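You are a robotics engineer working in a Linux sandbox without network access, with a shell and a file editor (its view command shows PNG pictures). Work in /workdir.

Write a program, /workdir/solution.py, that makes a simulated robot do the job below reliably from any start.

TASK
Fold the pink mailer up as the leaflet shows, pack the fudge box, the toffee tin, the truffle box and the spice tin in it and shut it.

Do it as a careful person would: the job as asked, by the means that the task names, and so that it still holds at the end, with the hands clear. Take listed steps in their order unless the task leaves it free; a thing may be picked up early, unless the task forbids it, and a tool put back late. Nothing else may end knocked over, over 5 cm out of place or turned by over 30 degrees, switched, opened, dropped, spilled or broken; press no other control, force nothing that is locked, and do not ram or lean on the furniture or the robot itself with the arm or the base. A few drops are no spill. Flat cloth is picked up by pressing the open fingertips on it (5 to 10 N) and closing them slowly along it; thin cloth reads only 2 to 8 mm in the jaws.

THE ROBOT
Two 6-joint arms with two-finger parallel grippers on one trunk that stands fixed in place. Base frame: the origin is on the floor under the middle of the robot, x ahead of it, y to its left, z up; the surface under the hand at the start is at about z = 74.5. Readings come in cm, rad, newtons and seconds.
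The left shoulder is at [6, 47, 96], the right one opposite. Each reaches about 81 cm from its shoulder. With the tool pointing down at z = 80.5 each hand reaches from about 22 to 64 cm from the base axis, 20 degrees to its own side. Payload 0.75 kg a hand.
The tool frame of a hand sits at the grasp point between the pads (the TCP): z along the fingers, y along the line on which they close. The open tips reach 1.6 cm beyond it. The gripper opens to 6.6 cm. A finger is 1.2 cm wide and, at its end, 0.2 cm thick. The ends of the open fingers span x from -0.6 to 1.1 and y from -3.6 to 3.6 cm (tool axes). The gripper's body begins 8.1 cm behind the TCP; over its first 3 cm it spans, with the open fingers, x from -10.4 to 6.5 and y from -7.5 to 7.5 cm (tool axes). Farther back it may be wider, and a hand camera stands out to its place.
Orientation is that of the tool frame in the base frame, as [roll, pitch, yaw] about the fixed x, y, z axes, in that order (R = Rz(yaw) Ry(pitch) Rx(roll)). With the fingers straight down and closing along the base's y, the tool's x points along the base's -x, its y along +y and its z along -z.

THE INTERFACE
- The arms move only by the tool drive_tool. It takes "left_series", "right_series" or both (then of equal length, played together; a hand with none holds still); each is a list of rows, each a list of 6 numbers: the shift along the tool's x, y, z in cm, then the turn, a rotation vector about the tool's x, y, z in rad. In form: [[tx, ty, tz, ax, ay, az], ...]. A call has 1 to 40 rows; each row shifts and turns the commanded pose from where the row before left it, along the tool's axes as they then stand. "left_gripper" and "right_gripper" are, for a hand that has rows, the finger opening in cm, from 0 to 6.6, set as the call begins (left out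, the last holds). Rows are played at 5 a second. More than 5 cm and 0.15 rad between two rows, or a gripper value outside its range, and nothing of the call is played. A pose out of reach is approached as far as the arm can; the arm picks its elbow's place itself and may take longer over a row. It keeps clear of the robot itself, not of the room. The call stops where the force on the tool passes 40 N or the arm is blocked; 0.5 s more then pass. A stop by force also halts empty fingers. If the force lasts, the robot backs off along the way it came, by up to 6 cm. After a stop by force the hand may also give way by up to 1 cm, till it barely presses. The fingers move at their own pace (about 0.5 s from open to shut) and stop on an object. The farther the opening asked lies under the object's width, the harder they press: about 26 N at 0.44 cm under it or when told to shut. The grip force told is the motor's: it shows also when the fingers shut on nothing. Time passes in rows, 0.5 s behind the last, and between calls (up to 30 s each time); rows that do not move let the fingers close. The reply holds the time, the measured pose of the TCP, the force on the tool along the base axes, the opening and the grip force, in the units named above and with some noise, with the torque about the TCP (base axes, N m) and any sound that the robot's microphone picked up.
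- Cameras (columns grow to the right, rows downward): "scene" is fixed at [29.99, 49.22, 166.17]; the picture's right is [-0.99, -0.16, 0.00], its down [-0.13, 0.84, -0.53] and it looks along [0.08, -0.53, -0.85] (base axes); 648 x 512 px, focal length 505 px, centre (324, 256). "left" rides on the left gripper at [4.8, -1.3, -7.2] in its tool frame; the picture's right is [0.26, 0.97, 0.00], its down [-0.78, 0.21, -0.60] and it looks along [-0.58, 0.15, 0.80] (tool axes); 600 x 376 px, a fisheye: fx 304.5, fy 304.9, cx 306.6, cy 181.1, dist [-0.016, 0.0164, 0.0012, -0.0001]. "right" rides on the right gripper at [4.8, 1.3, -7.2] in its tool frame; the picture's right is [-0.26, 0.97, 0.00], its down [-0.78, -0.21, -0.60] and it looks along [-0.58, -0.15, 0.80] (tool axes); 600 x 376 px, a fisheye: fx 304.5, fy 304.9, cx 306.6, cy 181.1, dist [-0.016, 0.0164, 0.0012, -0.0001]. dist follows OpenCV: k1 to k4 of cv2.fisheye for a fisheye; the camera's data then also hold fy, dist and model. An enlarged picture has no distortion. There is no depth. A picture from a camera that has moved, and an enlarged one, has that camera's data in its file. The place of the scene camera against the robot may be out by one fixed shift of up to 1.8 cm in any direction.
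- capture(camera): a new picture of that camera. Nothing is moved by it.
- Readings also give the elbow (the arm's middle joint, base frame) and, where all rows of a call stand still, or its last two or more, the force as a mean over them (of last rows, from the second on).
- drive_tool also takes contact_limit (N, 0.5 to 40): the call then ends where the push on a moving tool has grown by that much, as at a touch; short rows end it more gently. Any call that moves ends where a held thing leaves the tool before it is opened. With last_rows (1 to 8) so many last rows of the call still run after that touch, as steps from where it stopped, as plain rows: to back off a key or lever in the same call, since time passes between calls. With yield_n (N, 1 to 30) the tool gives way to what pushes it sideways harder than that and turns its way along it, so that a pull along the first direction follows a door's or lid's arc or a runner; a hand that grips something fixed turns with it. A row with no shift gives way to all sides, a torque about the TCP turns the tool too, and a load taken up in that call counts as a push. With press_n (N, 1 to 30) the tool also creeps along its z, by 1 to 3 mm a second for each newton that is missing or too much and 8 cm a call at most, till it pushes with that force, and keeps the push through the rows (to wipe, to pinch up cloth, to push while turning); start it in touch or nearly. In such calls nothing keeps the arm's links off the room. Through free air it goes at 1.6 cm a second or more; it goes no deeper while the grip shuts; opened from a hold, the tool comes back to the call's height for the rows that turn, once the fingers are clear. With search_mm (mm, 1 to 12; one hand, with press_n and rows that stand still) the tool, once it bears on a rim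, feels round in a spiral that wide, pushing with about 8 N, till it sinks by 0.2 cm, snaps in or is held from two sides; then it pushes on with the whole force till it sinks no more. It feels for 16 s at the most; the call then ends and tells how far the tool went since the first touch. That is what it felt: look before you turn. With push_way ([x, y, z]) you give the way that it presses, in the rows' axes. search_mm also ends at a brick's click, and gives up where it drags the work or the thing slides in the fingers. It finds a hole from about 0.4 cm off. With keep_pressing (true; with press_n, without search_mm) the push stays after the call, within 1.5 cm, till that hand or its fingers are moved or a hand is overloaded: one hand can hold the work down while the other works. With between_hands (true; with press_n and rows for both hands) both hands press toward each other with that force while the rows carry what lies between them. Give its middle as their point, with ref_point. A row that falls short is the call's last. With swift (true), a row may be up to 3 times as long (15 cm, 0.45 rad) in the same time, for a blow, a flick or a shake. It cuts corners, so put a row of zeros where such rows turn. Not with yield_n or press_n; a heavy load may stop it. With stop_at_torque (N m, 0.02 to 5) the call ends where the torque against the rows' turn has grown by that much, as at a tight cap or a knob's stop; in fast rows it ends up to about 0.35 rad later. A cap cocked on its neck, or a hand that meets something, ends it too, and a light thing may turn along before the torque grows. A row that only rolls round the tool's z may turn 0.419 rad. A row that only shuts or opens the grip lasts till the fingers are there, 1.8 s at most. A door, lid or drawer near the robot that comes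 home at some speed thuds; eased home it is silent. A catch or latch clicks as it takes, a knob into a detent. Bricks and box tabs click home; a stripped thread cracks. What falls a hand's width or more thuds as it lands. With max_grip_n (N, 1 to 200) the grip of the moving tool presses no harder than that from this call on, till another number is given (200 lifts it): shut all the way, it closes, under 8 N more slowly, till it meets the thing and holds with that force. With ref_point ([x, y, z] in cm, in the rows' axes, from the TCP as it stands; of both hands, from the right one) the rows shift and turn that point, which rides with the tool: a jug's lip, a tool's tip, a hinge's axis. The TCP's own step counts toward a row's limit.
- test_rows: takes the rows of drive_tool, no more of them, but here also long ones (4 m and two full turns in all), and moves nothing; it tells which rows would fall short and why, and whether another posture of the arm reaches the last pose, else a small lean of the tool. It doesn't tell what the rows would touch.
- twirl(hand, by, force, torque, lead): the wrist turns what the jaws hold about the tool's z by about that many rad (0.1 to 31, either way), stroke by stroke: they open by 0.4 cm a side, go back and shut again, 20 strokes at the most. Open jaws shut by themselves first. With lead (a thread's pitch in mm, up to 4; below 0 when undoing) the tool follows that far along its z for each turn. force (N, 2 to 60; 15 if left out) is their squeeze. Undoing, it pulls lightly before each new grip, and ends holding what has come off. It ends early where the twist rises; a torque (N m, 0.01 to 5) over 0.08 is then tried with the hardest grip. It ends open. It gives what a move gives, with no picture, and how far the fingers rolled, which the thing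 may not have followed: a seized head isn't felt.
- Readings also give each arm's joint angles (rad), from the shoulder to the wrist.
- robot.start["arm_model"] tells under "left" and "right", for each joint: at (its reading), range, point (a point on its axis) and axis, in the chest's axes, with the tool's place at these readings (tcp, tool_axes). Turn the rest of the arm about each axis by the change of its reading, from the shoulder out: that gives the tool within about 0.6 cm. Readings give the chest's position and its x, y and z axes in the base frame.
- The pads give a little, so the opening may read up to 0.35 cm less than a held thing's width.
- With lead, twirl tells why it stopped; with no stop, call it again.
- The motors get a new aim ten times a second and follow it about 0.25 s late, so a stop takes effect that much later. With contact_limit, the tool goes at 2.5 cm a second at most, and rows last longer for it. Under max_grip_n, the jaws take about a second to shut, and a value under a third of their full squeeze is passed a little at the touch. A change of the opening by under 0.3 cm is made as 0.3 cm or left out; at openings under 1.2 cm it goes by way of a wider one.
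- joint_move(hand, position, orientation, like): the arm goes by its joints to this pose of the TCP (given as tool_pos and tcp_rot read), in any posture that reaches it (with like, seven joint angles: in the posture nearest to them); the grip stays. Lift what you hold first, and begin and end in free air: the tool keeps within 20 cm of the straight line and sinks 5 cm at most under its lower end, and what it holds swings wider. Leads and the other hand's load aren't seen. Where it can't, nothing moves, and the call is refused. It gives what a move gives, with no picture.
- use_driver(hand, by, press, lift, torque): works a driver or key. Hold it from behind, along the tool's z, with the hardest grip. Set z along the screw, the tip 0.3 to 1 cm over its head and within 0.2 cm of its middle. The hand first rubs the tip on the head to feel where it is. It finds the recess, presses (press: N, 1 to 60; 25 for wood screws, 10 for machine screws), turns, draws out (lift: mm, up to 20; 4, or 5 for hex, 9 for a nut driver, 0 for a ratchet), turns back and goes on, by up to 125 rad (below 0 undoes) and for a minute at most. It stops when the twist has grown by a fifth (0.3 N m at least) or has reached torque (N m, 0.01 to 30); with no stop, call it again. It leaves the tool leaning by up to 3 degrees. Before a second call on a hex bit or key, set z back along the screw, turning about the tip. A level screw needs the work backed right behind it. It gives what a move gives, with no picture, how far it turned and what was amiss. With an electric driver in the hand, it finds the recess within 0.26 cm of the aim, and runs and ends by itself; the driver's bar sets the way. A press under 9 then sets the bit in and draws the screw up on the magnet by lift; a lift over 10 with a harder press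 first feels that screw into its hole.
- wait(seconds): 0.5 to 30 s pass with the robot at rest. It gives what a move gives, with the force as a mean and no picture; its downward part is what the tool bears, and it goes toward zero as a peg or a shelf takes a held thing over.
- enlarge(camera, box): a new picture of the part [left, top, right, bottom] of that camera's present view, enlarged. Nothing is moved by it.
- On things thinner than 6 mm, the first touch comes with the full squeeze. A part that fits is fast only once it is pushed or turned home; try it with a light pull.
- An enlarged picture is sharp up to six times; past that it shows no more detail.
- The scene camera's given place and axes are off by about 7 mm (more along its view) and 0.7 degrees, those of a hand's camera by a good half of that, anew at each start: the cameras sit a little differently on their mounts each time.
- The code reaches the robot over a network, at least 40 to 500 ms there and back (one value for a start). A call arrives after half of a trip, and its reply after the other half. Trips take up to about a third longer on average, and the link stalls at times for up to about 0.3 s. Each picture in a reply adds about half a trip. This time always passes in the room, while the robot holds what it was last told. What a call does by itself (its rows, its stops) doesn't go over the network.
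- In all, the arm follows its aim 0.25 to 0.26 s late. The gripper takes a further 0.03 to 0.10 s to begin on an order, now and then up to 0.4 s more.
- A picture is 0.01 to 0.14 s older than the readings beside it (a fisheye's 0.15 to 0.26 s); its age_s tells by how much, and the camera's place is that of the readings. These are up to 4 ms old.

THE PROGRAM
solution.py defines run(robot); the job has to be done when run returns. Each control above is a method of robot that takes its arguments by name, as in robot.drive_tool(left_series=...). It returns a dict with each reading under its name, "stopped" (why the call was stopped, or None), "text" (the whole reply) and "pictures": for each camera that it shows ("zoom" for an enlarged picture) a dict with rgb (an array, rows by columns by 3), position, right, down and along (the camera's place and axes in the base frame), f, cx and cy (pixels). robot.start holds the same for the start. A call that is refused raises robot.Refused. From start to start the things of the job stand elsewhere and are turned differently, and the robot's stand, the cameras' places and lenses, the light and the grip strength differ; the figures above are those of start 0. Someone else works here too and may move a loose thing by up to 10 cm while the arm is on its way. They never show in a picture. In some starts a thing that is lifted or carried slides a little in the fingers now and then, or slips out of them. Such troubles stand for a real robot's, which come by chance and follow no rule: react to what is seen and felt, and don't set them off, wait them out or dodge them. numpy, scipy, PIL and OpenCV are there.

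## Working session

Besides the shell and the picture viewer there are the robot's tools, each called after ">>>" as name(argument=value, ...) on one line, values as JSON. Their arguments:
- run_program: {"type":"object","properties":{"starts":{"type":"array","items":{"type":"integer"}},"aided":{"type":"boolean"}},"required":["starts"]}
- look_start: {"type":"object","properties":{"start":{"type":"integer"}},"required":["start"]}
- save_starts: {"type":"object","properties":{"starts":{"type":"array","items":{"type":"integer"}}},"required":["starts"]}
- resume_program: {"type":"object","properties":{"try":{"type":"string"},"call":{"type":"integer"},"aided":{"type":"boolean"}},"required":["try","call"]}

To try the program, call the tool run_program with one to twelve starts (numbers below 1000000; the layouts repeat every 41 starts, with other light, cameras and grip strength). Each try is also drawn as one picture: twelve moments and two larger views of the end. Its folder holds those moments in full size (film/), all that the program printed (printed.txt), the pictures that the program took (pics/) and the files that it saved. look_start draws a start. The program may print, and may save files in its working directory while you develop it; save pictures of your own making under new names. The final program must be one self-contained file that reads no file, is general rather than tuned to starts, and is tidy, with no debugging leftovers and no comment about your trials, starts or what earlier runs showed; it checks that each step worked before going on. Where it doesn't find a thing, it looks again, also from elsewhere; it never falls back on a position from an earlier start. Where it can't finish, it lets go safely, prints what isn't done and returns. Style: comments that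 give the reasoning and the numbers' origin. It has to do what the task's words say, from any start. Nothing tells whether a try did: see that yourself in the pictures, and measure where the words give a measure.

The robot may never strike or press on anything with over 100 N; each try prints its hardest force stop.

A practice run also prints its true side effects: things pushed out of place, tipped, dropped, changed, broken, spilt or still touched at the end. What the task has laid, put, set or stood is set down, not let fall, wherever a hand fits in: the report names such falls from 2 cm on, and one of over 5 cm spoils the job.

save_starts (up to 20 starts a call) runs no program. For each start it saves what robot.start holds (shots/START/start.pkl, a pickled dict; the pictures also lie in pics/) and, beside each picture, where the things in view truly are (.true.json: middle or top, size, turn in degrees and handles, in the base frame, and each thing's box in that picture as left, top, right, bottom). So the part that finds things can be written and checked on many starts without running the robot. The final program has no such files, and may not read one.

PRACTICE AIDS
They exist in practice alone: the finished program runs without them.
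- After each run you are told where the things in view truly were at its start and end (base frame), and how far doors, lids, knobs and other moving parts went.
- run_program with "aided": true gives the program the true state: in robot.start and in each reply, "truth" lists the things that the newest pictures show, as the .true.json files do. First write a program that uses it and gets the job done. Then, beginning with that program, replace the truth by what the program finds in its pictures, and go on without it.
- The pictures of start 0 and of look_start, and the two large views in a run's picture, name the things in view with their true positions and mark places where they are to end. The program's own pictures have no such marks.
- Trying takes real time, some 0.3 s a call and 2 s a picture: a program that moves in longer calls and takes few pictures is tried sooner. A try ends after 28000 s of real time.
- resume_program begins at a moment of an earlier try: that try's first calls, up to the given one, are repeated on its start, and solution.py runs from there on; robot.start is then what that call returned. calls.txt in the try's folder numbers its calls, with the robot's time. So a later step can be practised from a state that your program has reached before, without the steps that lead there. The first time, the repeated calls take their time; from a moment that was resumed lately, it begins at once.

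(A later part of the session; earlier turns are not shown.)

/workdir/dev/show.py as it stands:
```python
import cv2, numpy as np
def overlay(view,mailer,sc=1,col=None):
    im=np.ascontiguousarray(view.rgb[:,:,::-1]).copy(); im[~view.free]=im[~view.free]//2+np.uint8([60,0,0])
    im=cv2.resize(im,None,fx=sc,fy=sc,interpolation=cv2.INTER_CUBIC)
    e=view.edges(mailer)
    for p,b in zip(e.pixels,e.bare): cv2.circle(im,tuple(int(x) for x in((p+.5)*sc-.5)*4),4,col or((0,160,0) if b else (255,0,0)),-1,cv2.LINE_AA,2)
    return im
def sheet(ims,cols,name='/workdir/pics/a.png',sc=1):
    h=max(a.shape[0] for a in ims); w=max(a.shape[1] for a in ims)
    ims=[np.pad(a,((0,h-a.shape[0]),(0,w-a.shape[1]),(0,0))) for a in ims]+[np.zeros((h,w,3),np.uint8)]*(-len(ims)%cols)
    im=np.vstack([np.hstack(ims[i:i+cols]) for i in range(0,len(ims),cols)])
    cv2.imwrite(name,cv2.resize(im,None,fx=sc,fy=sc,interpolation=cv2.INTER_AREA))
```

```bash
cd /workdir; cat runs/151_start19/log.txt | cut -c1-260 | head -100
```

```text
calibrated 21 46.9 [23.   5.7 -4.7] [23.0,6.0,-4] 
   [-0.7  0.  -0.6 -0.5 -0.6 -0.5] [0.3 0.2 0.2] lag [[-3, -15, -5, 0, 2, -9], [2, 19, 5, 9, 2, 0]]
   [ 0.7  0.8 -0.6 -3.4  1.2 -0.1] [-0.6  0.   0.2] lag [[-1, -17, -6, 4, -5, -11], [3, 16, 3, 4, 5, 1]]
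scan 4 [ 0.7 -0.7] [ 1.3 -0.3] [-0.5 -0.4] [ 0.3 -0.5]
pry 0 l6.8 l0.3 r4.4 r0.3:  47 t103 [23.1,6.1,-4]  | 0.80  
pry 1 l6.3 l0.4 r4.8 r0.4:  67 t146 [23.1,6.5,-4] RB=18 | 0.79  
   NOTE 73
tilt 2 l5.9 l0.3 r4.9: Trying again: stopped in row 26 (right hand): the force on the tool passed its limit at 55 N (the readings are from after the stop); the commanded pose is now the measured one
 80 t177 [17.2,10.3,23 TILT8] back=66 RB=-3 RW=-18 | 0.32 ±LW12 [-0.7  1.8  5.9] VIS back=84/66 flap=113/-0 RW=-0/-18
 83 t192 [17.3,10.3,23 TILT3] back=75 RB=-3 RW=-18 | 0.41 [-0.5  0.3  0.3] VIS flap=14/-0 RW=-12/-18
   NOTE 84 left hand w 27 (row 27: the arm would meet the robot's body; short by 0.4 cm and 0.035 rad)
drag 0: Trying again: an arm fell short
   NOTE 86 left hand w 1 (row 1: the arm would meet the robot's body; short by 0.3 cm and 0.017 rad)
   anchor left [ -5 -28  25   4  -3   2] [-2 -1 15  2 -1 -1]
   anchor right [ 2 24  2  2  4 -4] [ 1 24  3  2  1 -4]
 93 t230 [17.5,10.0,22] back=60 flap=-0 RW=-18 | 0.82  
   NOTE 94 left hand w 4 (row 4: the arm would meet the robot's body; short by 1.6 cm and 0.035 rad)
drag 1: Trying again: an arm fell short
   anchor left [  5 -10   4  -4  20  11] [ 3 -2  6 -1  3  7]
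   anchor right [  6   1  -7 -10   3   0] [ 3  5  0 -4  1 -1]
 103 t245 [17.5,10.0,22]  | 0.79  
   NOTE 104 left hand w 4 (row 4: the arm would meet the robot's body; short by 0.6 cm and 0.035 rad)
drag 2: Trying again: an arm fell short
   anchor left [ -6  -5  -3  15   3 -20] [ 0  0 -1  0  2  6]
   anchor right [  0 -30 -21  -5   4 -12] [ 0  3  0 -4 -1 -1]
 113 t258 [17.5,10.0,22]  | 0.78  
   NOTE 114 stopped in row 6 (left hand): the arm was blocked (arm near the robot'
drag 3: Trying again: stopped in row 6 (left hand): the arm was blocked (arm near the robot's body); the commanded pose is now the measured one
 121 t269 [17.5,10.0,22]  | 0.79  
   NOTE 122 left hand w 7 (row 7: the arm would meet the robot's body; short by 0.4 cm and 0.035 rad) stopped in row 7 (left hand): the arm was blocked (arm near the robot'
drag 4: Trying again: stopped in row 7 (left hand): the arm was blocked (arm near the robot's body); the commanded pose is now the measured one
 129 t280 [17.5,10.0,22]  | 0.80  
GAVE UP the mailer does not slide to its working place
cpu 61
```

```bash
cd /workdir; cat runs/151_start26/log.txt | cut -c1-240 | head -70; echo; cat runs/151_start29/log.txt | cut -c1-240 | head -16; cat dev/logs.py | head -30; ls runs/151_start19 runs/151_start19/film
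```

```text
   anchor left [ -4  27  -4 -67   8  70] [ -2  27  -2 -18   3  17]
calibrated 19 29.2 [22.3  2.2  6.4] [22.6,2.3,6] 
   [ 0.5 -0.3 -0.3 -1.9  1.7  0.7] [ 0.  -0.3  0. ] lag [[-2, -14, -6, -7, -2, -4], [5, 24, 7, -7, 6, 17]]
   [ 0.  -0.2 -0.2  0.5  1.3 -1.4] [ 0.1 -0.1 -0.6] lag [[-5, -14, -5, -6, -2, -15], [4, 16, 7, 9, 7, 5]]
scan 4 [-0. -0.] [-0. -0.] [-0.4  0. ] [-0.2  0.1]
pry 0 l4.7 l0.3 r2.9 r0.3:  45 t83 [22.4,3.2,8]  | 0.85  
pry 1 l4.8 l0.4 r2.8 r0.4:  65 t124 [22.2,3.9,9] RB=12 | 0.85  
tilt 2 l5.0 l0.4 r2.7:  78 t154 [22.1,3.9,9] back=52 RB=3 | 0.83 [-0.5 -0.1  0. ] 
   NOTE 81
drag 0: Trying again: stopped in row 8 (left hand): the force on the tool passed its limit at 44 N (the readings are from after the stop); the commanded pose is now the measured one
 88 t180 [25.7,3.5,9]  | 0.85  
drag 1:  95 t201 [36.0,0.4,10]  | 0.83  
pry 0 l4.3 l0.3 r1.2 r0.2:  115 t241 [35.9,0.5,9] RF=18 | 0.87  
tilt 1 l4.2 l0.3 r1.2:  128 t272 [35.8,0.9,8] front=59 RF=3 | 0.79  
fold_ear 0 l0.8:  136 t297 [36.1,0.8,6] LB=79 | 0.72 [-0.6 -0.1  0.4] 
fold_ear 0 l0.7:  144 t320 [36.1,0.6,6] front=49 LF=82 | 0.80  
fold_ear 0 r0.5:  152 t345 [36.3,0.7,7] RB=80 | 0.74 [-0.6 -0.2  0. ] 
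fold_ear 0 r0.4:  160 t367 [36.3,1.3,6] RF=81 | 0.80  
lift_side 0 l1.4:  177 t406 [36.4,0.4,10] front=59 LO=45 | 0.80 [-0.5 -0.1  0.4] 
lift_side 0 r2.4:  194 t446 [35.9,0.5,11] RO=48 | 0.78  
turn 0:  203 t472 [35.4,-0.4,178] RO=42 | 0.73 [-0.5 -0.   0.4] 
 209 t487 [25.4,0.1,181]  | 0.71  
     211 follow r[ 1.8 10.2  7.3]g0.0 [25.4,0.2,181] front=84 LO=84 LB=88 LF=89 RB=79
     212 carry l[-4.3 -5.5  2.1]g0.2 [23.9,0.1,180] front=84 LO=85 LB=89 LF=89
     213 push l[-5.9 -5.5  2.1]g0.2 [23.7,0.1,180] front=85 LO=86 LB=89 LF=89
     214 push l[-5.9 -5.5  2.1]g0.2 [23.6,0.1,180] front=85 LO=86 LB=89 LF=89
     215 back_against_slab l[-6.3 -5.6  2.1]g0.2 [24.0,0.2,180] front=84 LO=85 LB=89 LF=89
     216 follow r[1.2 7.4 3.1]g3.7 [24.1,0.3,180] front=84 back=84 LO=91 LT=87 LI=50 LB=94 LF=94
     217 follow r[1.5 8.  0.5]g2.8 [24.2,0.3,180] front=84 back=84 LO=89 LT=89 LI=72 LB=90 LF=90
   NOTE 218 stopped in row 3 (right hand): the held thing left the tool; the comma
     219 follow r[1.2 9.2 0.8]g0.9 [24.3,-0.1,181 TILT1] front=84 LO=90 LT=71 LI=109 LB=90 LF=90 RB=80
     220 set_grip r[1.1 9.2 0.8]g0.8 [24.3,-0.1,182 TILT1] front=84 LO=90 LT=71 LI=109 LB=90 LF=90 RB=80
     221 push r[0.9 9.3 0.5]g0.9 [24.5,-0.1,182] front=84 LO=90 LT=73 LI=107 LB=90 LF=90 RB=80
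     222 push r[0.8 9.3 0.4]g0.9 [24.5,-0.1,183] front=84 LO=90 LT=76 LI=104 LB=90 LF=90 RB=80
   NOTE 223
turn 0 r0.5: Trying again: stopped in row 2 (right hand): the force on the tool passed its limit at 52 N (the readings are from after the stop); the commanded pose is now the measured one
 234 t526 [33.8,-0.5,181] front=83 back=83 LO=90 LT=74 LI=102~ LB=90 | 0.61 [-0.5 -0.  -0.4] VIS LT=85/74 LB=83/90 LF=84/90
 237 t533 [33.8,-0.5,181] front=83 back=83 LO=90 LT=74 LI=105 LB=90 | 0.63 [-0.5 -0.1 -0.4] VIS LT=100/74 LI=86/105 LB=83/90 LF=83/90
   NOTE 239
reseat 1: Trying again: stopped in row 5 (right hand): the force on the tool passed its limit at 52 N (the readings are from after the stop); the commanded pose is now the measured one
 246 t555 [33.4,1.0,181] LT=77 LI=102 | 0.68 [-0.5 -0.   0. ] VIS LT=88/77 LI=91/102
     248 follow r[1.3 9.2 1.6]g3.0 [33.4,1.0,181] front=83 back=83 LT=77 LI=102
     249 follow r[1.3 9.2 1.5]g0.8 [33.4,0.7,181] front=83 back=83 LT=77 LI=103
     250 push r[1.1 9.4 1.5]g0.9 [33.7,0.4,181] front=83 back=83 LT=77 LI=103
     251 push r[ 1.  10.   0.7]g0.9 [33.9,-0.1,180] front=83 back=83 LT=78 LI=102
     252 let_go r[ 0.3 10.4  0.6]g4.0 [34.3,0.7,180] front=83 back=83 LT=77 LI=102
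 256 t574 [34.5,0.3,181] LT=77 LI=102 | 0.68 [-0.5  0.   0.1] VIS LI=84/102
   NOTE 258 heard: click, click
     258 follow r[-2.7  8.6  6.3]g0.0 [34.5,0.3,181 TILT1] front=83 LT=81 LI=98
reseat 2 r0.1:  262 t591 [34.5,0.3,181] LT=82 LI=98 | 0.73 [-0.5 -0.2  0. ] VIS LT=60/82 LI=82/98
 265 t595 [34.5,0.3,181] LT=82 LI=98 | 0.75 [-0.5 -0.2  0.1] VIS LT=55/82
 271 t613 [34.5,0.0,181] LT=82 LI=99 | 0.71  
     273 follow l[  1.7 -10.1   7.3]g0.0 [34.8,-0.3,180] front=86 LT=82 LI=99 RO=85 RB=89
     274 follow l[ 1.5 -7.4  3.4]g3.7 [34.8,-0.3,180] LT=82 LI=99 RO=90 RT=99 RI=34 RB=90 RF=90
     275 follow l[ 1.8 -7.7  0.7]g3.1 [34.8,-0.3,180] LT=82 LI=99 RO=90 RT=98 RI=60 RB=90 RF=90
     276 follow l[ 1.7 -8.7  0.7]g1.1 [34.9,-0.3,180] LT=82 LI=98 RO=90 RT=69 RI=109 RB=90 RF=90
     277 set_grip l[ 1.7 -8.8  0.7]g0.8 [34.9,-0.3,180] LT=82 LI=98 RO=90 RT=70 RI=110 RB=90 RF=90
     278 push l[ 1.7 -8.8  0.6]g0.8 [34.9,-0.3,180] LT=82 LI=98 RO=90 RT=71 RI=109 RB=90 RF=90
     279 push l[ 1.7 -8.8  0.6]g0.8 [34.9,-0.3,180] LT=82 LI=98 RO=90 RT=72 RI=108 RB=90 RF=90
     280 let_go l[ 1.7 -9.   1. ]g4.0 [34.9,-0.3,180] LT=82 LI=98 RO=90 RT=75 RI=104 RB=90 RF=90
 283 t640 [34.9,-0.3,180] LT=82 LI=98 RO=90 RT=76 RI=103 RB=90 RF=90 | 0.63  VIS LI=89/98 RO=97/90 RT=-8/76 RI=-1/103 RB=82/90
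 285 t648 [34.9,-0.3,180] LT=82 LI=98 RO=90 RT=77 RI=103 RB=90 RF=90 | 0.56 [-0.5 -0.1  0.3] VIS LI=89/98 RT=112/77 RI=75/103 RB=82/90
   NOTE 287 heard: click, click
     287 follow l[-2.7 -8.7  6.2]g0.0 [34.8,-0.3,180] front=88 LT=82 LI=98
lock_second_side 0 l1.1 l0.2:  293 t667 [34.8,-0.3,180] LT=81 LI=98 | 0.67  VIS LI=87/98 RT=64/91 RI=107/88
 296 t670 [34.8,-0.3,180] LT=81 LI=98 | 0.70  VIS LI=88/98 RT=55/91 RI=113/88
turn 0:  306 t703 [37.1,0.7,360] LT=81 LI=98 | 0.69  VIS LT=91/81
 found fudge box 2 [0.3 0.1 0. ] [-0.4 -0.2] hover [0. 0.] 3.89 pack_item 0:  323 t741 [37.0,0.7,360] LT=81 LI=98 | 0.69  VIS LI=88/98
 found toffee tin 2 [0.8 0.3 0. ] [-0.3 -0.3] hover [-0.1  0.2] 4.49 pack_item 0:  342 t790 [37.2,0.9,360] LT=81 LI=98 | 0.67  VIS LT=91/81
 found truffle box 2 [0.1 0.3 0. ] [-0.3  0.2] hover [ 0.  -0.1] 3.53 pack_item 0:  361 t840 [37.2,0.9,360] LT=81 | 0.63  VIS LT=90/81

calibrated 21 50.2 [24.2 -5.6  2.7] [23.9,-5.6,3] 
   [-0.3  0.3 -0.   0.2 -1.8 -0.1] [ 0.4 -0.2 -0.5] lag [[-2, -14, -8, -2, -1, -4], [1, 20, 6, 4, 5, 4]]
   [-0.2  0.   0.3  0.8 -0.9 -2.1] [-0.5 -0.5  0.6] lag [[-3, -9, -8, 2, -4, -9], [4, 23, 4, 2, 6, 2]]
scan 4 [ 0.2 -0.4] [ 0.3 -0.3] [0.  0.1] [ 0.5 -0.5]
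pry 0 l4.4 l0.3 r6.6 r0.3:  47 t111 [24.0,-5.8,3] LB=26 | 0.80  
   NOTE 53
tilt 1 l4.7 r6.3 r0.4: Trying again: stopped in row 22 (left hand): the force on the tool passed its limit at 47 N (the readings are from after the stop); the commanded pose is now the measured one
 60 t146 [25.9,-4.8,6] back=39 LB=12 | 0.65  
drag 0:  67 t170 [35.6,-0.6,0]  | 0.80  
pry 0 l1.1 l0.2 r1.1 r0.2:  87 t215 [35.5,-0.8,1] LF=19 | 0.79  
tilt 1 l1.1 r1.1 r0.2:  99 t251 [35.5,-1.1,1] front=59 LF=3 | 0.76  
fold_ear 0 l0.4:  107 t278 [35.6,-1.2,1] LB=80 | 0.76  
fold_ear 0 l0.5:  115 t304 [35.6,-1.2,1] front=50 LF=82 | 0.77  
fold_ear 0 r0.4:  123 t335 [35.6,-1.2,1] RB=78 | 0.61  
fold_ear 0 r0.5:  131 t363 [35.7,-1.0,1] RF=81 | 0.77  
lift_side 0 l1.7:  148 t410 [35.7,-0.2,1] front=59 LO=46 | 0.77  
from wrap import *
from show import *
import glob
def mkview(a):
    pic={**a['pic'],'rgb':cv2.imdecode(a['pic']['rgb'],1)}
    arm=pickle.loads(a['arm']); fix([arm]); return F.View(arm,pic,pickle.loads(a['other']))
def run_dir(r): return f"/workdir/runs/{r}" if os.path.isdir(f"/workdir/runs/{r}") else sorted(glob.glob(f'/workdir/runs/{"" if r=="last" else r}*'))[-1]
def load(r,n,kind='look'):
    d=pickle.load(open(f'{run_dir(r)}/{kind}{int(n):03d}.pkl','rb')); d['V']=[mkview(a) for a in d['views']]; return d
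if __name__=='__main__':
    ims=[]
    for n in sys.argv[3:]:
        d=load(sys.argv[1],n); m,f,_=F.interpret(d['V'],d['before'],d['hopes'],d['errors']); print(n,fmt(m),round(f,2),'| truth',fmt(d['truth']))
        ims+=[overlay(v,m) for v in d['V']]
    sheet(ims,2,sc=float(sys.argv[2]))
runs/151_start19:
cal021.pkl
calls.txt
film
film.png
final_used.txt
log.txt
look047.pkl
look067.pkl
look080.pkl
look083.pkl
look093.pkl
look103.pkl
look113.pkl
look121.pkl
look129.pkl
pics
printed.txt
solution.py
survey027.pkl

runs/151_start19/film:
00_0s.png
01_16s.png
02_47s.png
03_71s.png
04_89s.png
05_103s.png
06_128s.png
07_146s.png
08_177s.png
09_220s.png
10_259s.png
11_286s.png
```

```bash
cd /workdir; cat src/1_geometry.py
```

```text
"""Folds the pink mailer, packs the two boxes and the two tins in it and shuts it.

The mailer is kept as a model of hinged panels that is fitted to the hand cameras' pictures after
every move. Each move is laid out in the mailer's own frame, checked in the pictures and done again
if it has not taken. Lengths are in cm, forces in N, joints in rad and all other angles in degrees.
"""
import itertools
import re
from collections import namedtuple

import cv2
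import numpy as np
from scipy.ndimage import map_coordinates
from scipy.spatial import cKDTree
from scipy.spatial.transform import Rotation

X, Y, Z = np.eye(3)
TABLE = 74.5
SLAB_FACE, SLAB_BOTTOM, SLAB_TOP = 17.35, 76.0, 81.3    # the plate that the arms stand on
DOWN = np.diag([-1.0, 1.0, -1.0])                       # fingers down, closing along y
OPEN = 6.6


class Setback(Exception):
    """A move could not be carried through; the hands withdraw and it may be done again."""


class GiveUp(Exception):
    """The job cannot be finished."""


# ---------------------------------------------------------------------------------- geometry

def unit(vector):
    return np.asarray(vector, float) / np.linalg.norm(vector)


def rot(axis, degrees):
    x, y, z = unit(axis)
    cross, angle = np.array([[0, -z, y], [z, 0, -x], [-y, x, 0]]), np.radians(degrees)
    return np.eye(3) + np.sin(angle) * cross + (1 - np.cos(angle)) * cross @ cross


def spin(axis, angle):
    """Rotations about the axis 0, 1 or 2 by an array of angles in rad."""
    out, i, j = np.zeros(np.shape(angle) + (3, 3)), (axis + 1) % 3, (axis + 2) % 3
    out[..., axis, axis] = 1
    out[..., i, i] = out[..., j, j] = np.cos(angle)
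    out[..., j, i], out[..., i, j] = np.sin(angle), -np.sin(angle)
    return out


def rotvec(matrix):
    return Rotation.from_matrix(matrix).as_rotvec()


def matrix_of(vector):
    return Rotation.from_rotvec(vector).as_matrix()


def tool_axes(z, y):
    """Tool axes with the fingers along z, closing as nearly along y as may be."""
    z = unit(z)
    y = unit(y - z * (z @ y))
    return np.c_[np.cross(y, z), y, z]


def pieces(start, end, step, turn):
    """Number of equal pieces, none longer than step or turning more than turn, between two poses."""
    length = np.linalg.norm(end[0] - start[0]) / step
    return max(1, int(np.ceil(max(length, np.linalg.norm(rotvec(start[1].T @ end[1])) / turn))))


def between(start, end, count):
    """Positions and axes of count poses that lead evenly from start to end."""
    share = np.arange(1, count + 1)[:, None] / count
    return start[0] + share * (end[0] - start[0]), start[1] @ matrix_of(share * rotvec(start[1].T @ end[1]))


def twists(axes, points=None):
    """Motions as rows (velocity of the origin, spin): shifts along the axes or turns about them."""
    axes = np.atleast_2d(axes)
    return np.c_[axes, 0 * axes] if points is None else np.c_[np.cross(points, axes), axes]


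def edge_points(outline, step):
    """Points along a closed outline with the direction of their edge."""
    points, directions = [], []
    for a, b in zip(outline, np.roll(outline, -1, 0)):
        count = max(1, round(np.linalg.norm(b - a) / step))
        points += [a + (b - a) * (i + 0.5) / count for i in range(count)]
        directions += [unit(b - a)] * count
    return np.array(points), np.array(directions)


# -------------------------------------------------------------------------------------- arms

# From the robot's arm model. The third of its seven joints stays at zero, which leaves six.
UPPER_ARM, ELBOW_BEND, FOREARM, WRIST_TO_TCP = 30.585, 0.196, 30.0, 19.98
JOINT_LOW = np.array([-3.05, -1.82, ELBOW_BEND + 0.15, -3.05, 0.12, -3.05])   # short of a straight elbow or wrist
JOINT_HIGH = np.array([3.05, 1.22, 3.11, 3.05, 2.2, 3.05])
JOINT_STIFFNESS = np.array([160, 200, 200, 50, 150, 8.0])   # N m per rad, measured by pressing on the table


def shoulder(side):
    return np.array([6.0, 47.0 * side, 96.0])


def chain(side, q):
    """Tool position, tool axes, elbow, wrist and the six joint axes at the joint angles q (..., 6)."""
    base = spin(2, q[..., 0])
    fore = base @ spin(1, q[..., 1] + q[..., 2])
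    rolled = fore @ spin(2, q[..., 3])
    tool = rolled @ spin(1, q[..., 4]) @ spin(2, q[..., 5])
    elbow = shoulder(side) + UPPER_ARM * (base @ spin(1, q[..., 1] + ELBOW_BEND))[..., 2]
    wrist = elbow + FOREARM * fore[..., 2]
    axes = [base[..., 2], base[..., 1], base[..., 1], fore[..., 2], rolled[..., 1], tool[..., 2]]
    return wrist + WRIST_TO_TCP * tool[..., 2], tool, elbow, wrist, np.stack(axes, -2)


def pose_of(side, q):
    return chain(side, q)[:2]


def joint_twists(side, q):
    _, _, elbow, wrist, axes = chain(side, q)
    return twists(axes, np.array([shoulder(side), shoulder(side), elbow, wrist, wrist, wrist]))


def joints_for(side, position, axes):
    """Joint angles, elbow up, for tool poses (..., 3) and (..., 3, 3)."""
    reach = position - WRIST_TO_TCP * axes[..., 2] - shoulder(side)
    out, bearing = np.hypot(reach[..., 0], reach[..., 1]), np.arctan2(reach[..., 1], reach[..., 0])
    cosine = (out ** 2 + reach[..., 2] ** 2 - UPPER_ARM ** 2 - FOREARM ** 2) / (2 * UPPER_ARM * FOREARM)
    elbow = np.arccos(np.clip(cosine, -1, 1))
    upper = np.arctan2(out, reach[..., 2]) - np.arctan2(FOREARM * np.sin(elbow), UPPER_ARM + FOREARM * np.cos(elbow))
    wrist = np.swapaxes(spin(2, bearing) @ spin(1, upper + elbow), -1, -2) @ axes
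    return np.stack([bearing, upper - ELBOW_BEND, elbow + ELBOW_BEND, np.arctan2(wrist[..., 1, 2], wrist[..., 0, 2]),
                     np.arccos(np.clip(wrist[..., 2, 2], -1, 1)), np.arctan2(wrist[..., 2, 1], -wrist[..., 2, 0])], -1)


def joint_margin(q):
    return np.minimum(q - JOINT_LOW, JOINT_HIGH - q).min(-1)


def loaded(side, q, force, point):
    """Aims at which the soft joints, held at q (n, 6), press with the tool point with these forces."""
    def place(angles):
        position, axes = pose_of(side, angles)
        return position + axes @ point

    metres_per_rad = (place(q[:, None] + 1e-5 * np.eye(6)) - place(q)[:, None]) * 1e3
    return q + (metres_per_rad * np.broadcast_to(force, (len(q), 3))[:, None]).sum(2) / JOINT_STIFFNESS


def tip(finger=0, opening=0.0):
    """Tool point at the end of the finger on the +y (1) or -y (-1) side, or of both when shut."""
    return np.array([0.25, finger * (opening / 2 + 0.06), 1.6])


def lean(side, tilt, bearing=90, roll=0):
    """Tool axes for a hand that leans by tilt: to the given side at bearing 90, toward -x at 0."""
    return rot(Z, side * (90 - bearing)) @ rot(X, -side * tilt) @ DOWN @ rot(Z, side * roll)


def hand_balls(side, opening):
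    """The hand as balls (x, y, z, radius) in tool axes; the sizes are read off its pictures."""
    finger = ((1.2, (0.2,), 0.35, 0.45), (2.4, (-0.45, 0.6), 0.7, 0.55), (3.6, (-0.9, 0.8), 1.0, 0.7),
              (5.0, (-1.4, 1.0), 1.35, 0.9), (6.8, (-2, 0, 1.6), 1.7, 1.05), (8.3, (-1, 1), 1.7, 1.1))
    fingers = [(x, sign * (opening / 2 + y), 1.6 - back, radius)
               for sign in (1, -1) for back, xs, y, radius in finger for x in xs]
    rail = [(x, y, -8.7, 1.6) for x in (-0.8, 0.8) for y in np.linspace(-6.4, 6.4, 7)]
    bracket = [(-9.3, -0.8, -11.3, 2.3), (-9.3, 0.8, -11.3, 2.3), (-7.6, 0, -12.7, 2.5), (-4.5, 0, -12.2, 1.6)]
    camera = [(5.3, -1.3 * side, -8, 1.5), (3.3, -side, -9, 1.2)]
    return np.array(fingers + rail + bracket + camera + [(0, 0, -12, 3.3), (0, 0, -16, 3.3), (0, 0, -20, 3.6)])


def arm_balls(side, q, opening):
    """Centres (n, balls, 3) and radii of the balls of hand and forearm at the joint angles q (n, 6)."""
    position, axes, elbow, wrist, _ = chain(side, q)
    hand = hand_balls(side, opening)
    forearm = wrist[:, None] + np.linspace(0.15, 1, 6)[:, None] * (elbow - wrist)[:, None]
    centres = position[:, None] + hand[:, :3] @ np.swapaxes(axes, 1, 2)
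    return np.concatenate([centres, forearm], 1), np.r_[hand[:, 3], np.full(6, 4.0)]


def ball_gap(centres, radii, others, other_radii):
    """Least gap between each of n sets of balls (n, a, 3) and the set others (b, 3)."""
    middle = others.mean(0)
    a, b = (centres - middle).astype(np.float32), (others - middle).astype(np.float32)
    distance = np.sqrt(np.maximum((a ** 2).sum(-1)[..., None] + (b ** 2).sum(-1) - 2 * a @ b.T, 0))
    return ((distance - other_radii).min(-1) - radii).min(-1)


# ------------------------------------------------------------------------------- the mailer

# The flat blank, measured in pictures from above. Its frame lies in the middle of the floor's
# underside: u toward the lid, v to the left, w up. A panel has a parent, a point of its crease,
# the direction in which it extends from the crease, and an outline; it folds upward.
CARD = 0.3
HALF_DEPTH, WALL_HEIGHT, LID_LENGTH = 5.65, 5.85, 10.92
LID_ROOT = HALF_DEPTH + WALL_HEIGHT
FLAP_ROOT = LID_ROOT + LID_LENGTH
CHAIN = ('outer', 'top', 'inner')        # the three panels of a side wall


def on_side(side, part):
    return ('left ' if side > 0 else 'right ') + part


def cut_blank():
    def mirrored(outline):
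        return [(u, -v) for u, v in outline[::-1]]

    ear = [(6.0, 9.0), (11.27, 9.0), (11.09, 11.77), (9.69, 14.23), (6.4, 14.23), (6.0, 13.83)]
    middle = {
        'floor': (None, 0, 0, [(5.65, 9.3), (-5.65, 9.3)]),
        'front': ('floor', -HALF_DEPTH, -1, [(-5.65, 9), (-11.48, 9), (-11.48, 1.05), (-10.74, 0.74), (-10.43, 0.01)]),
        'back': ('floor', HALF_DEPTH, 1, [(11.5, 9.0), (5.65, 9.0)]),
        'lid': ('back', LID_ROOT, 1, [(22.42, 8.15), (11.5, 8.15)]),
        'flap': ('lid', FLAP_ROOT, 1, [(27.65, 5.6), (27.48, 6.4), (27, 7.1), (26.3, 7.57), (25.5, 7.73), (22.42, 7.73)])}
    lateral = {
        'outer': ('floor', 9.3, [(-5.65, 9.3), (5.65, 9.3), (5.82, 9.9), (5.82, 15.1), (-5.82, 15.1), (-5.82, 9.9)]),
        'top': ('outer', 15.1, [(-5.4, 15.1), (5.4, 15.1), (5.37, 15.8), (-5.37, 15.8)]),
        'inner': ('top', 15.8, [(-5.37, 15.8), (5.37, 15.8), (5.08, 21.35), (-5.08, 21.35)]),
        'back ear': ('back', 9.0, ear),
        'front ear': ('front', 9.0, [(-u, v) for u, v in ear[::-1]]),
        'wing': ('lid', 8.15, [(11.75, 8.15), (21.75, 8.15), (20.08, 13.05), (16.4, 13.05), (15.0, 12.25),
                               (13.8, 11.4), (12.9, 10.57), (12.25, 9.75), (11.85, 8.93)])}
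    panels = {name: (parent, u * X, way * X, np.array(half + mirrored(half)))
              for name, (parent, u, way, half) in middle.items()}
    for side, (name, (parent, v, outline)) in itertools.product((1, -1), lateral.items()):
        panels[on_side(side, name)] = (on_side(side, parent) if parent in lateral else parent, side * v * Y, side * Y,
                                       np.array(outline if side > 0 else mirrored(outline)))
    return panels


PANELS = cut_blank()
NAMES = list(PANELS)
CREASES = NAMES[1:]
PARENT = [NAMES.index(PANELS[name][0] or name) for name in NAMES]
CREASE_POINT = np.array([PANELS[name][1] + CARD / 2 * Z for name in NAMES])
CREASE_AXIS = np.array([np.cross(PANELS[name][2], Z) for name in NAMES])
PANEL_BOX = np.array([[PANELS[name][3].min(0), PANELS[name][3].max(0)] for name in NAMES])
SLOTS = [np.array([(1.8, 8.42), (4.16, 8.42), (4.16, 8.89), (1.8, 8.89)]) * (a, b) for a in (1, -1) for b in (1, -1)]


def ancestry():
    """[i, j] tells whether the panel i turns with the crease of the panel j."""
    moves = np.eye(len(NAMES), dtype=bool)
    for i, parent in enumerate(PARENT):
        moves[i] |= moves[parent]
    return moves


def blank_chart():
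    """The number of the panel (-1 for none) under each square millimetre of the flat blank."""
    chart = np.full((600, 600), -1, np.int32)
    for i, name in enumerate(NAMES):
        cv2.fillPoly(chart, [np.round(PANELS[name][3][:, ::-1] * 10 + 300).astype(np.int32)], i)
    return chart


MOVES_WITH, CHART = ancestry(), blank_chart()


def panel_at(points):
    cells = np.clip(np.nan_to_num(points[..., :2]) * 10 + 300.5, 0, 599).astype(int)
    return CHART[cells[..., 0], cells[..., 1]]


def blank_edges():
    """Samples of all outlines: panel, point, direction, outward direction, and crease (0 if cut)."""
    columns = []
    loops = [(i, PANELS[name][3], 1) for i, name in enumerate(NAMES)] + [(0, slot, -1) for slot in SLOTS]
    for i, outline, sense in loops:
        points, along = edge_points(outline, 0.5)
        outward = along[:, ::-1] * (1, -1) * sense * np.sign(cv2.contourArea(outline.astype(np.float32), True))
        beyond = panel_at(points + 0.15 * outward)
        joined = (np.take(PARENT, beyond) == i) | (beyond == PARENT[i])
        crease = np.where((beyond >= 0) & joined & (sense > 0), np.maximum(beyond, i), 0)
        tabs = (np.abs(points[:, 1]) > 21.3) & (np.abs(np.abs(points[:, 0]) - 3) < 1.1)
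        columns.append([part[~tabs] for part in (np.full(len(points), i), points, along, outward, crease)])
    return [np.concatenate(part) for part in zip(*columns)]


def blank_outlines():
    """Corners of all panels with points between them (a fisheye bends lines): panel, point, starts."""
    outlines = [np.concatenate([np.linspace(a, b, int(np.linalg.norm(b - a) / 3) + 1, endpoint=False)
                                for a, b in zip(PANELS[name][3], np.roll(PANELS[name][3], -1, 0))]) for name in NAMES]
    counts = [len(outline) for outline in outlines]
    return np.repeat(np.arange(len(NAMES)), counts), np.concatenate(outlines), np.cumsum(counts)[:-1]


EDGE_PANEL, EDGE_POINT, EDGE_ALONG, EDGE_OUT, EDGE_CREASE = blank_edges()
OUTLINE_PANEL, OUTLINE_POINT, OUTLINE_STARTS = blank_outlines()
Edges = namedtuple('Edges', 'panel points pixels normals bare weights')     # bare: no card lies behind it


def panel_frames(angles):
    """Axes and origins that take each panel from the flat blank to its place in the mailer's frame."""
    turns = matrix_of(CREASE_AXIS * np.radians([angles.get(name, 0.0) for name in NAMES])[:, None])
    shifts = CREASE_POINT - np.einsum('kij,kj->ki', turns, CREASE_POINT)
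    for i in range(1, len(NAMES)):
        shifts[i] = shifts[PARENT[i]] + turns[PARENT[i]] @ shifts[i]
        turns[i] = turns[PARENT[i]] @ turns[i]
    return turns, shifts


def card_point(panel, angles, point):
    """Where a point given on the flat blank comes to lie when the creases stand at these angles."""
    turns, shifts = panel_frames(angles)
    return turns[NAMES.index(panel)] @ np.array(point, float) + shifts[NAMES.index(panel)]


class Mailer:
    """Place, heading and crease angles of the mailer."""

    def __init__(self, x, y, yaw, angles=()):
        self.origin, self.yaw, self.axes = np.array([x, y, TABLE]), yaw, rot(Z, yaw)
        self.angles = {**dict.fromkeys(CREASES, 0.0), **dict(angles)}

    def vector(self):
        return np.r_[self.origin[:2], self.yaw, [self.angles[name] for name in CREASES]]

    @staticmethod
    def from_vector(vector):
        return Mailer(*vector[:3], zip(CREASES, vector[3:]))

    def folded(self, angles):
        return Mailer(*self.origin[:2], self.yaw, {**self.angles, **angles})

    def is_locked(self, side):
        """Whether this side wall is rolled in; one whose tabs are not in their slots springs back to 55 degrees."""
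        return self.angles[on_side(side, 'outer')] > 78

    def trued(self):
        """With the locked side walls square, and the ears that are hidden in them too."""
        return self.folded({on_side(side, part): 90.0 for side in (1, -1) if self.is_locked(side)
                            for part in (*CHAIN, 'back ear', 'front ear')})

    def frames(self):
        turns, shifts = panel_frames(self.angles)
        return self.axes @ turns, self.origin + shifts @ self.axes.T

    def twists(self):
        """The motion for a change of each number of the vector by one."""
        turns, shifts = self.frames()
        axes = np.einsum('kij,kj->ki', turns, CREASE_AXIS)[1:]
        points = (np.einsum('kij,kj->ki', turns, CREASE_POINT) + shifts)[1:]
        return np.r_[twists([X, Y]), np.radians(twists(np.r_[[Z], axes], np.r_[[self.origin], points]))]

    def to_base(self, points):
        return self.origin + np.asarray(points, float) @ self.axes.T

    def tool_pose(self, points, axes, tips):
        """Poses in the base frame that put the tool points tips at points of the mailer's frame."""
        return self.to_base(points - np.einsum('...ij,...j->...i', axes, tips)), self.axes @ axes

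    def rim(self):
        """Points along the panels' outlines, on their undersides."""
        turns, shifts = self.frames()
        return np.einsum('nij,nj->ni', turns[EDGE_PANEL, :, :2], EDGE_POINT) + shifts[EDGE_PANEL]

    def gap(self, points):
        """Distance of points from the nearest panel, each taken as its bounding rectangle."""
        least = np.full(points.shape[:-1], 99.0)
        for name, turn, shift, (low, high) in zip(NAMES, *self.frames(), PANEL_BOX):
            local = (points - shift) @ turn
            beside = np.maximum(np.maximum(low - local[..., :2], local[..., :2] - high), 0)
            if name.endswith('wing'):       # its rear corner is cut away
                beside[..., 0] = np.maximum(beside[..., 0], 0.7 * (np.abs(local[..., 1]) - local[..., 0] + 2.5))
            least = np.minimum(least, np.sqrt((beside ** 2).sum(-1) + (local[..., 2] - CARD / 2) ** 2) - CARD / 2)
        return least
```

```bash
cd /workdir; cat src/3_items.py; for s in $(seq 0 29); do f=$(ls -d runs/*_start$s 2>/dev/null | sort -t_ -k1.6n | while read d; do [ -f $d/log.txt ] && grep -l "^calibrated" $d/log.txt; done | tail -1); [ -n "$f" ] && echo "$s $f $(grep '^calibrated' $f | sed 's/.*\] \[/[/') $(grep -m1 '^tilt' $f | cut -c1-40)"; done
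```

```text
# ---------------------------------------------------------------------- the things to be packed

BOARD_TOP, BOARD_HALF = TABLE + 0.8, np.array([10.0, 6.0])
GOOD_MATCH = 0.42       # the things themselves reach 0.55 and more, corners of boards and leaflet 0.3
PALE_DOUBT = 0.3        # a pale box is much like the end of a board, the more so in few views


class Item:
    """A box or tin: its size, its tint (log red/green and green/blue less the table's), the side on which it
    is laid out, its place (u, v) in the mailer and the leans about v and u that get a hand there."""

    def __init__(self, name, size, tint, side, berth, leans):
        self.name, self.size, self.tint, self.side, self.berth, self.leans = name, size, tint, side, berth, leans
        self.is_round, self.is_pale = size[0] == size[1], max(tint) < 0
        self.top, self.yaw, self.packed = None, 0.0, False

    def outline(self, yaw):
        """Points round the top, eight in each quarter, and the outward direction at each."""
        ways = np.radians(yaw + (np.arange(32) * 11.25 if self.is_round else np.repeat((0, 90, 180, 270), 8)))
        out = np.c_[np.cos(ways), np.sin(ways)]
        across, along = (np.repeat(np.tile(sizes, 2), 8)[:, None] / 2 for sizes in (self.size[:2], self.size[1::-1]))
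        shifts = np.tile(np.linspace(-0.85, 0.85, 8), 4)[:, None] * (not self.is_round)
        return across * out + along * shifts * out[:, ::-1] * (-1, 1), out


def items_to_pack():
    """In the order of packing: a box at each end and the tins in a row between them."""
    return [Item('fudge box', (6.2, 4.0, 2.0), (-0.21, -0.25), 1, (0, 5.2), (22, 17)),
            Item('toffee tin', (4.6, 4.6, 2.0), (-0.04, 0.16), 1, (3.1, 0), (33, 0)),
            Item('truffle box', (6.6, 3.6, 2.1), (0.14, -0.5), -1, (0, -5.3), (22, 17)),
            Item('spice tin', (4.6, 4.6, 2.0), (0.26, -0.02), -1, (-2.25, 0), (-2, 0))]


class Overview:
    """The views laid onto one level square, in which only what lies at its height comes out sharp."""

    CELL, WAYS = 0.2, np.radians(np.arange(0, 180, 15))

    def __init__(self, views, middle, reach):
        steps = np.arange(-reach - 4, reach + 4, self.CELL)
        self.middle, self.reach, self.first = middle, reach, middle[:2] + steps[0]
        grid = middle + np.stack(np.meshgrid(steps, steps, [0], indexing='ij'), -1)[:, :, 0]
        cos, sin = (way(self.WAYS).astype(np.float32)[:, None, None, None] for way in (np.cos, np.sin))
        self.edges, self.tints, total = 0, [], 0.3
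        for view in views:
            pixels = view.project(grid).astype(np.float32)
            logs, free = (cv2.remap(image, pixels, None, cv2.INTER_LINEAR) for image in (view.logs, np.float32(view.free)))
            free = cv2.erode(free, np.ones((5, 5))) * np.where(logs.min(2) > np.log(275), 0.2, 1)      # glare shows nothing
            colours = np.dstack([-np.diff(logs, axis=2), 0.6 * logs.mean(2)])
            along_x, along_y = (cv2.Sobel(colours, -1, 1 - i, i) for i in (1, 0))
            steep = np.linalg.norm(cos * along_x + sin * along_y, axis=3)
            strength = (steep - np.roll(steep, len(steep) // 2, 0)).clip(0) / 0.25
            self.edges, total = self.edges + free * strength / np.sqrt(1 + strength ** 2), total + free
            self.tints.append(np.where(free[..., None] > 0.5, colours[..., :2] - view.wood, 0))
        self.edges /= total

    def find(self, item, taken=()):
        """How well the best free place fits the item's outline and tint, from 0 to 1, with its top and its yaw there."""
        way, tints = unit(item.tint), np.array(self.tints)
        tinted = (np.clip(2 * tints @ way / np.linalg.norm(item.tint) - 0.4, 0, 1) * np.exp(-(tints @ (way[1], -way[0])) ** 2 / 0.04)).max(0)

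        def fits(places, yaw, edges, order):
            points, out = item.outline(yaw)
            rim, within = (np.moveaxis(places[:, None] + points - inset * out - self.first, -1, 0) / self.CELL for inset in (0, 0.3))
            ways = np.broadcast_to(np.round(np.arctan2(out[:, 1], out[:, 0]) / self.WAYS[1]) % len(self.WAYS), rim[0].shape)
            quarters = map_coordinates(edges, [ways, *rim], order=order).reshape(-1, 4, 8).mean(2)
            return (quarters + 0.05).prod(1) ** 0.25 * (0.3 + 0.7 * map_coordinates(tinted, within, order=0).mean(1))

        steps = np.arange(-self.reach, self.reach, 0.4)
        places = self.middle[:2] + np.array(list(itertools.product(steps, steps)))
        for top in taken:
            places = places[np.linalg.norm(places - top[:2], axis=1) > 4]
        yaws = [0] if item.is_round else range(0, 180, 9)
        widened = np.array([cv2.dilate(layer, np.ones((3, 3))) for layer in self.edges])
        rough = np.array([fits(places, yaw, widened, 0) for yaw in yaws])
        turn, place = np.unravel_index(rough.argmax(), rough.shape)
        best = search(lambda pose: fits(pose[None, :2], pose[2], self.edges, 1)[0], (*places[place], yaws[turn]), (0.2, 0.2, 4 * (not item.is_round)))
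        return fits(best[None, :2], best[2], self.edges, 1)[0], np.r_[best[:2], self.middle[2]], best[2]


class Room:
    """What stands on the table besides the mailer."""

    def __init__(self):
        self.items, self.boards, self.leaflet, self.in_hand = items_to_pack(), [], None, None

    def note_leaflet(self, blank):
        """It stands a few centimetres behind the flat blank and leans back."""
        flap = blank.rim()[EDGE_PANEL == NAMES.index('flap')]
        self.leaflet = np.array([flap[:, 0].max() + 4, flap[:, 1].mean(), TABLE])

    def note_boards(self):
        """Each board lies lengthwise under its two things."""
        for side in (1, -1):
            a, b = (item.top for item in self.items if item.side == side)
            self.boards.append(((a + b) / 2, rot(Z, np.degrees(np.arctan2(*(a - b)[1::-1])))))

    def beside_boards(self, points):
        return np.min([np.linalg.norm(np.maximum(np.abs((points - middle) @ axes[:, :2]) - BOARD_HALF, 0), axis=-1)
                       for middle, axes in self.boards] + [np.full(points.shape[:-1], 99.0)], axis=0)

    def ground(self, point):
        return TABLE if self.boards and self.beside_boards(point) > 0 else BOARD_TOP

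    def gap(self, points):
        gap = np.hypot(self.beside_boards(points), np.maximum(points[..., 2] - BOARD_TOP, 0))
        for item in self.items:
            if item.top is not None and not item.packed and item is not self.in_hand:
                beside = np.maximum(np.linalg.norm((points - item.top)[..., :2], axis=-1) - item.size[0] / 2 - 0.3, 0)
                gap = np.minimum(gap, np.hypot(beside, np.maximum(points[..., 2] - item.top[2], 0)))
        if self.leaflet is not None:
            before = (points - self.leaflet) @ rot(Y, 30) @ -X
            gap = np.minimum(gap, np.maximum(before, np.abs(points[..., 1] - self.leaflet[1]) - 24))
        return gap
0 runs/140_start0/log.txt [33.8,-8.0,-1]  tilt 1 l1.2 r2.7 r0.3:  59 t114 [33.1,-9
2 runs/140_start2/log.txt [28.4,-8.3,2]  tilt 2 l1.3 r6.5 r0.3:  85 t155 [29.0,-9
4 runs/140_start4/log.txt [30.1,-4.8,10]  tilt 1 l2.1 l0.2 r1.9:  59 t117 [30.4,-4
6 runs/151_start6/log.txt [34.4,-4.7,-8]  tilt 1 l1.2 r2.6 r0.2:  59 t120 [34.6,-5
8 runs/140_start8/log.txt [30.1,-9.0,-1]  tilt 1 l1.2 r6.5 r0.3:  58 t127 [30.1,-9
9 runs/140_start9/log.txt [34.6,-11.1,-12]  tilt 2 l1.9 r5.9 r0.4:  78 t152 [34.8,-1
13 runs/140_start13/log.txt [29.4,2.1,-9]  tilt 2 l1.7 r5.0 r0.2:  78 t146 [29.5,1.
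16 runs/151_start16/log.txt [31.5,1.5,-1]  tilt 2 l2.2 l0.2 r1.6:  80 t192 [31.5,2.
17 runs/151_start17/log.txt [29.1,5.5,0]  tilt 2 l5.9 l0.2 r1.5:  79 t154 [29.4,5.
19 runs/151_start19/log.txt [23.0,6.0,-4]  tilt 2 l5.9 l0.3 r4.9: Trying again: sto
20 runs/151_start20/log.txt [30.1,-4.9,-6]  tilt 1 l1.2 r4.2 r0.2:  59 t124 [30.1,-5
22 runs/151_start22/log.txt [33.3,6.0,5]  tilt 1 l4.6 l0.2 r1.2:  62 t131 [33.3,6.
26 runs/151_start26/log.txt [22.6,2.3,6]  tilt 2 l5.0 l0.4 r2.7:  78 t154 [22.1,3.
27 runs/151_start27/log.txt [30.6,-6.4,-4]  tilt 1 l1.2 r6.3 r0.3:  59 t110 [30.9,-6
28 runs/151_start28/log.txt [34.5,-15.6,4]  tilt 1 l1.3 r5.6 r0.5:  64 t135 [34.8,-1
29 runs/151_start29/log.txt [23.9,-5.6,3]  tilt 1 l4.7 r6.3 r0.4: Trying again: sto
```

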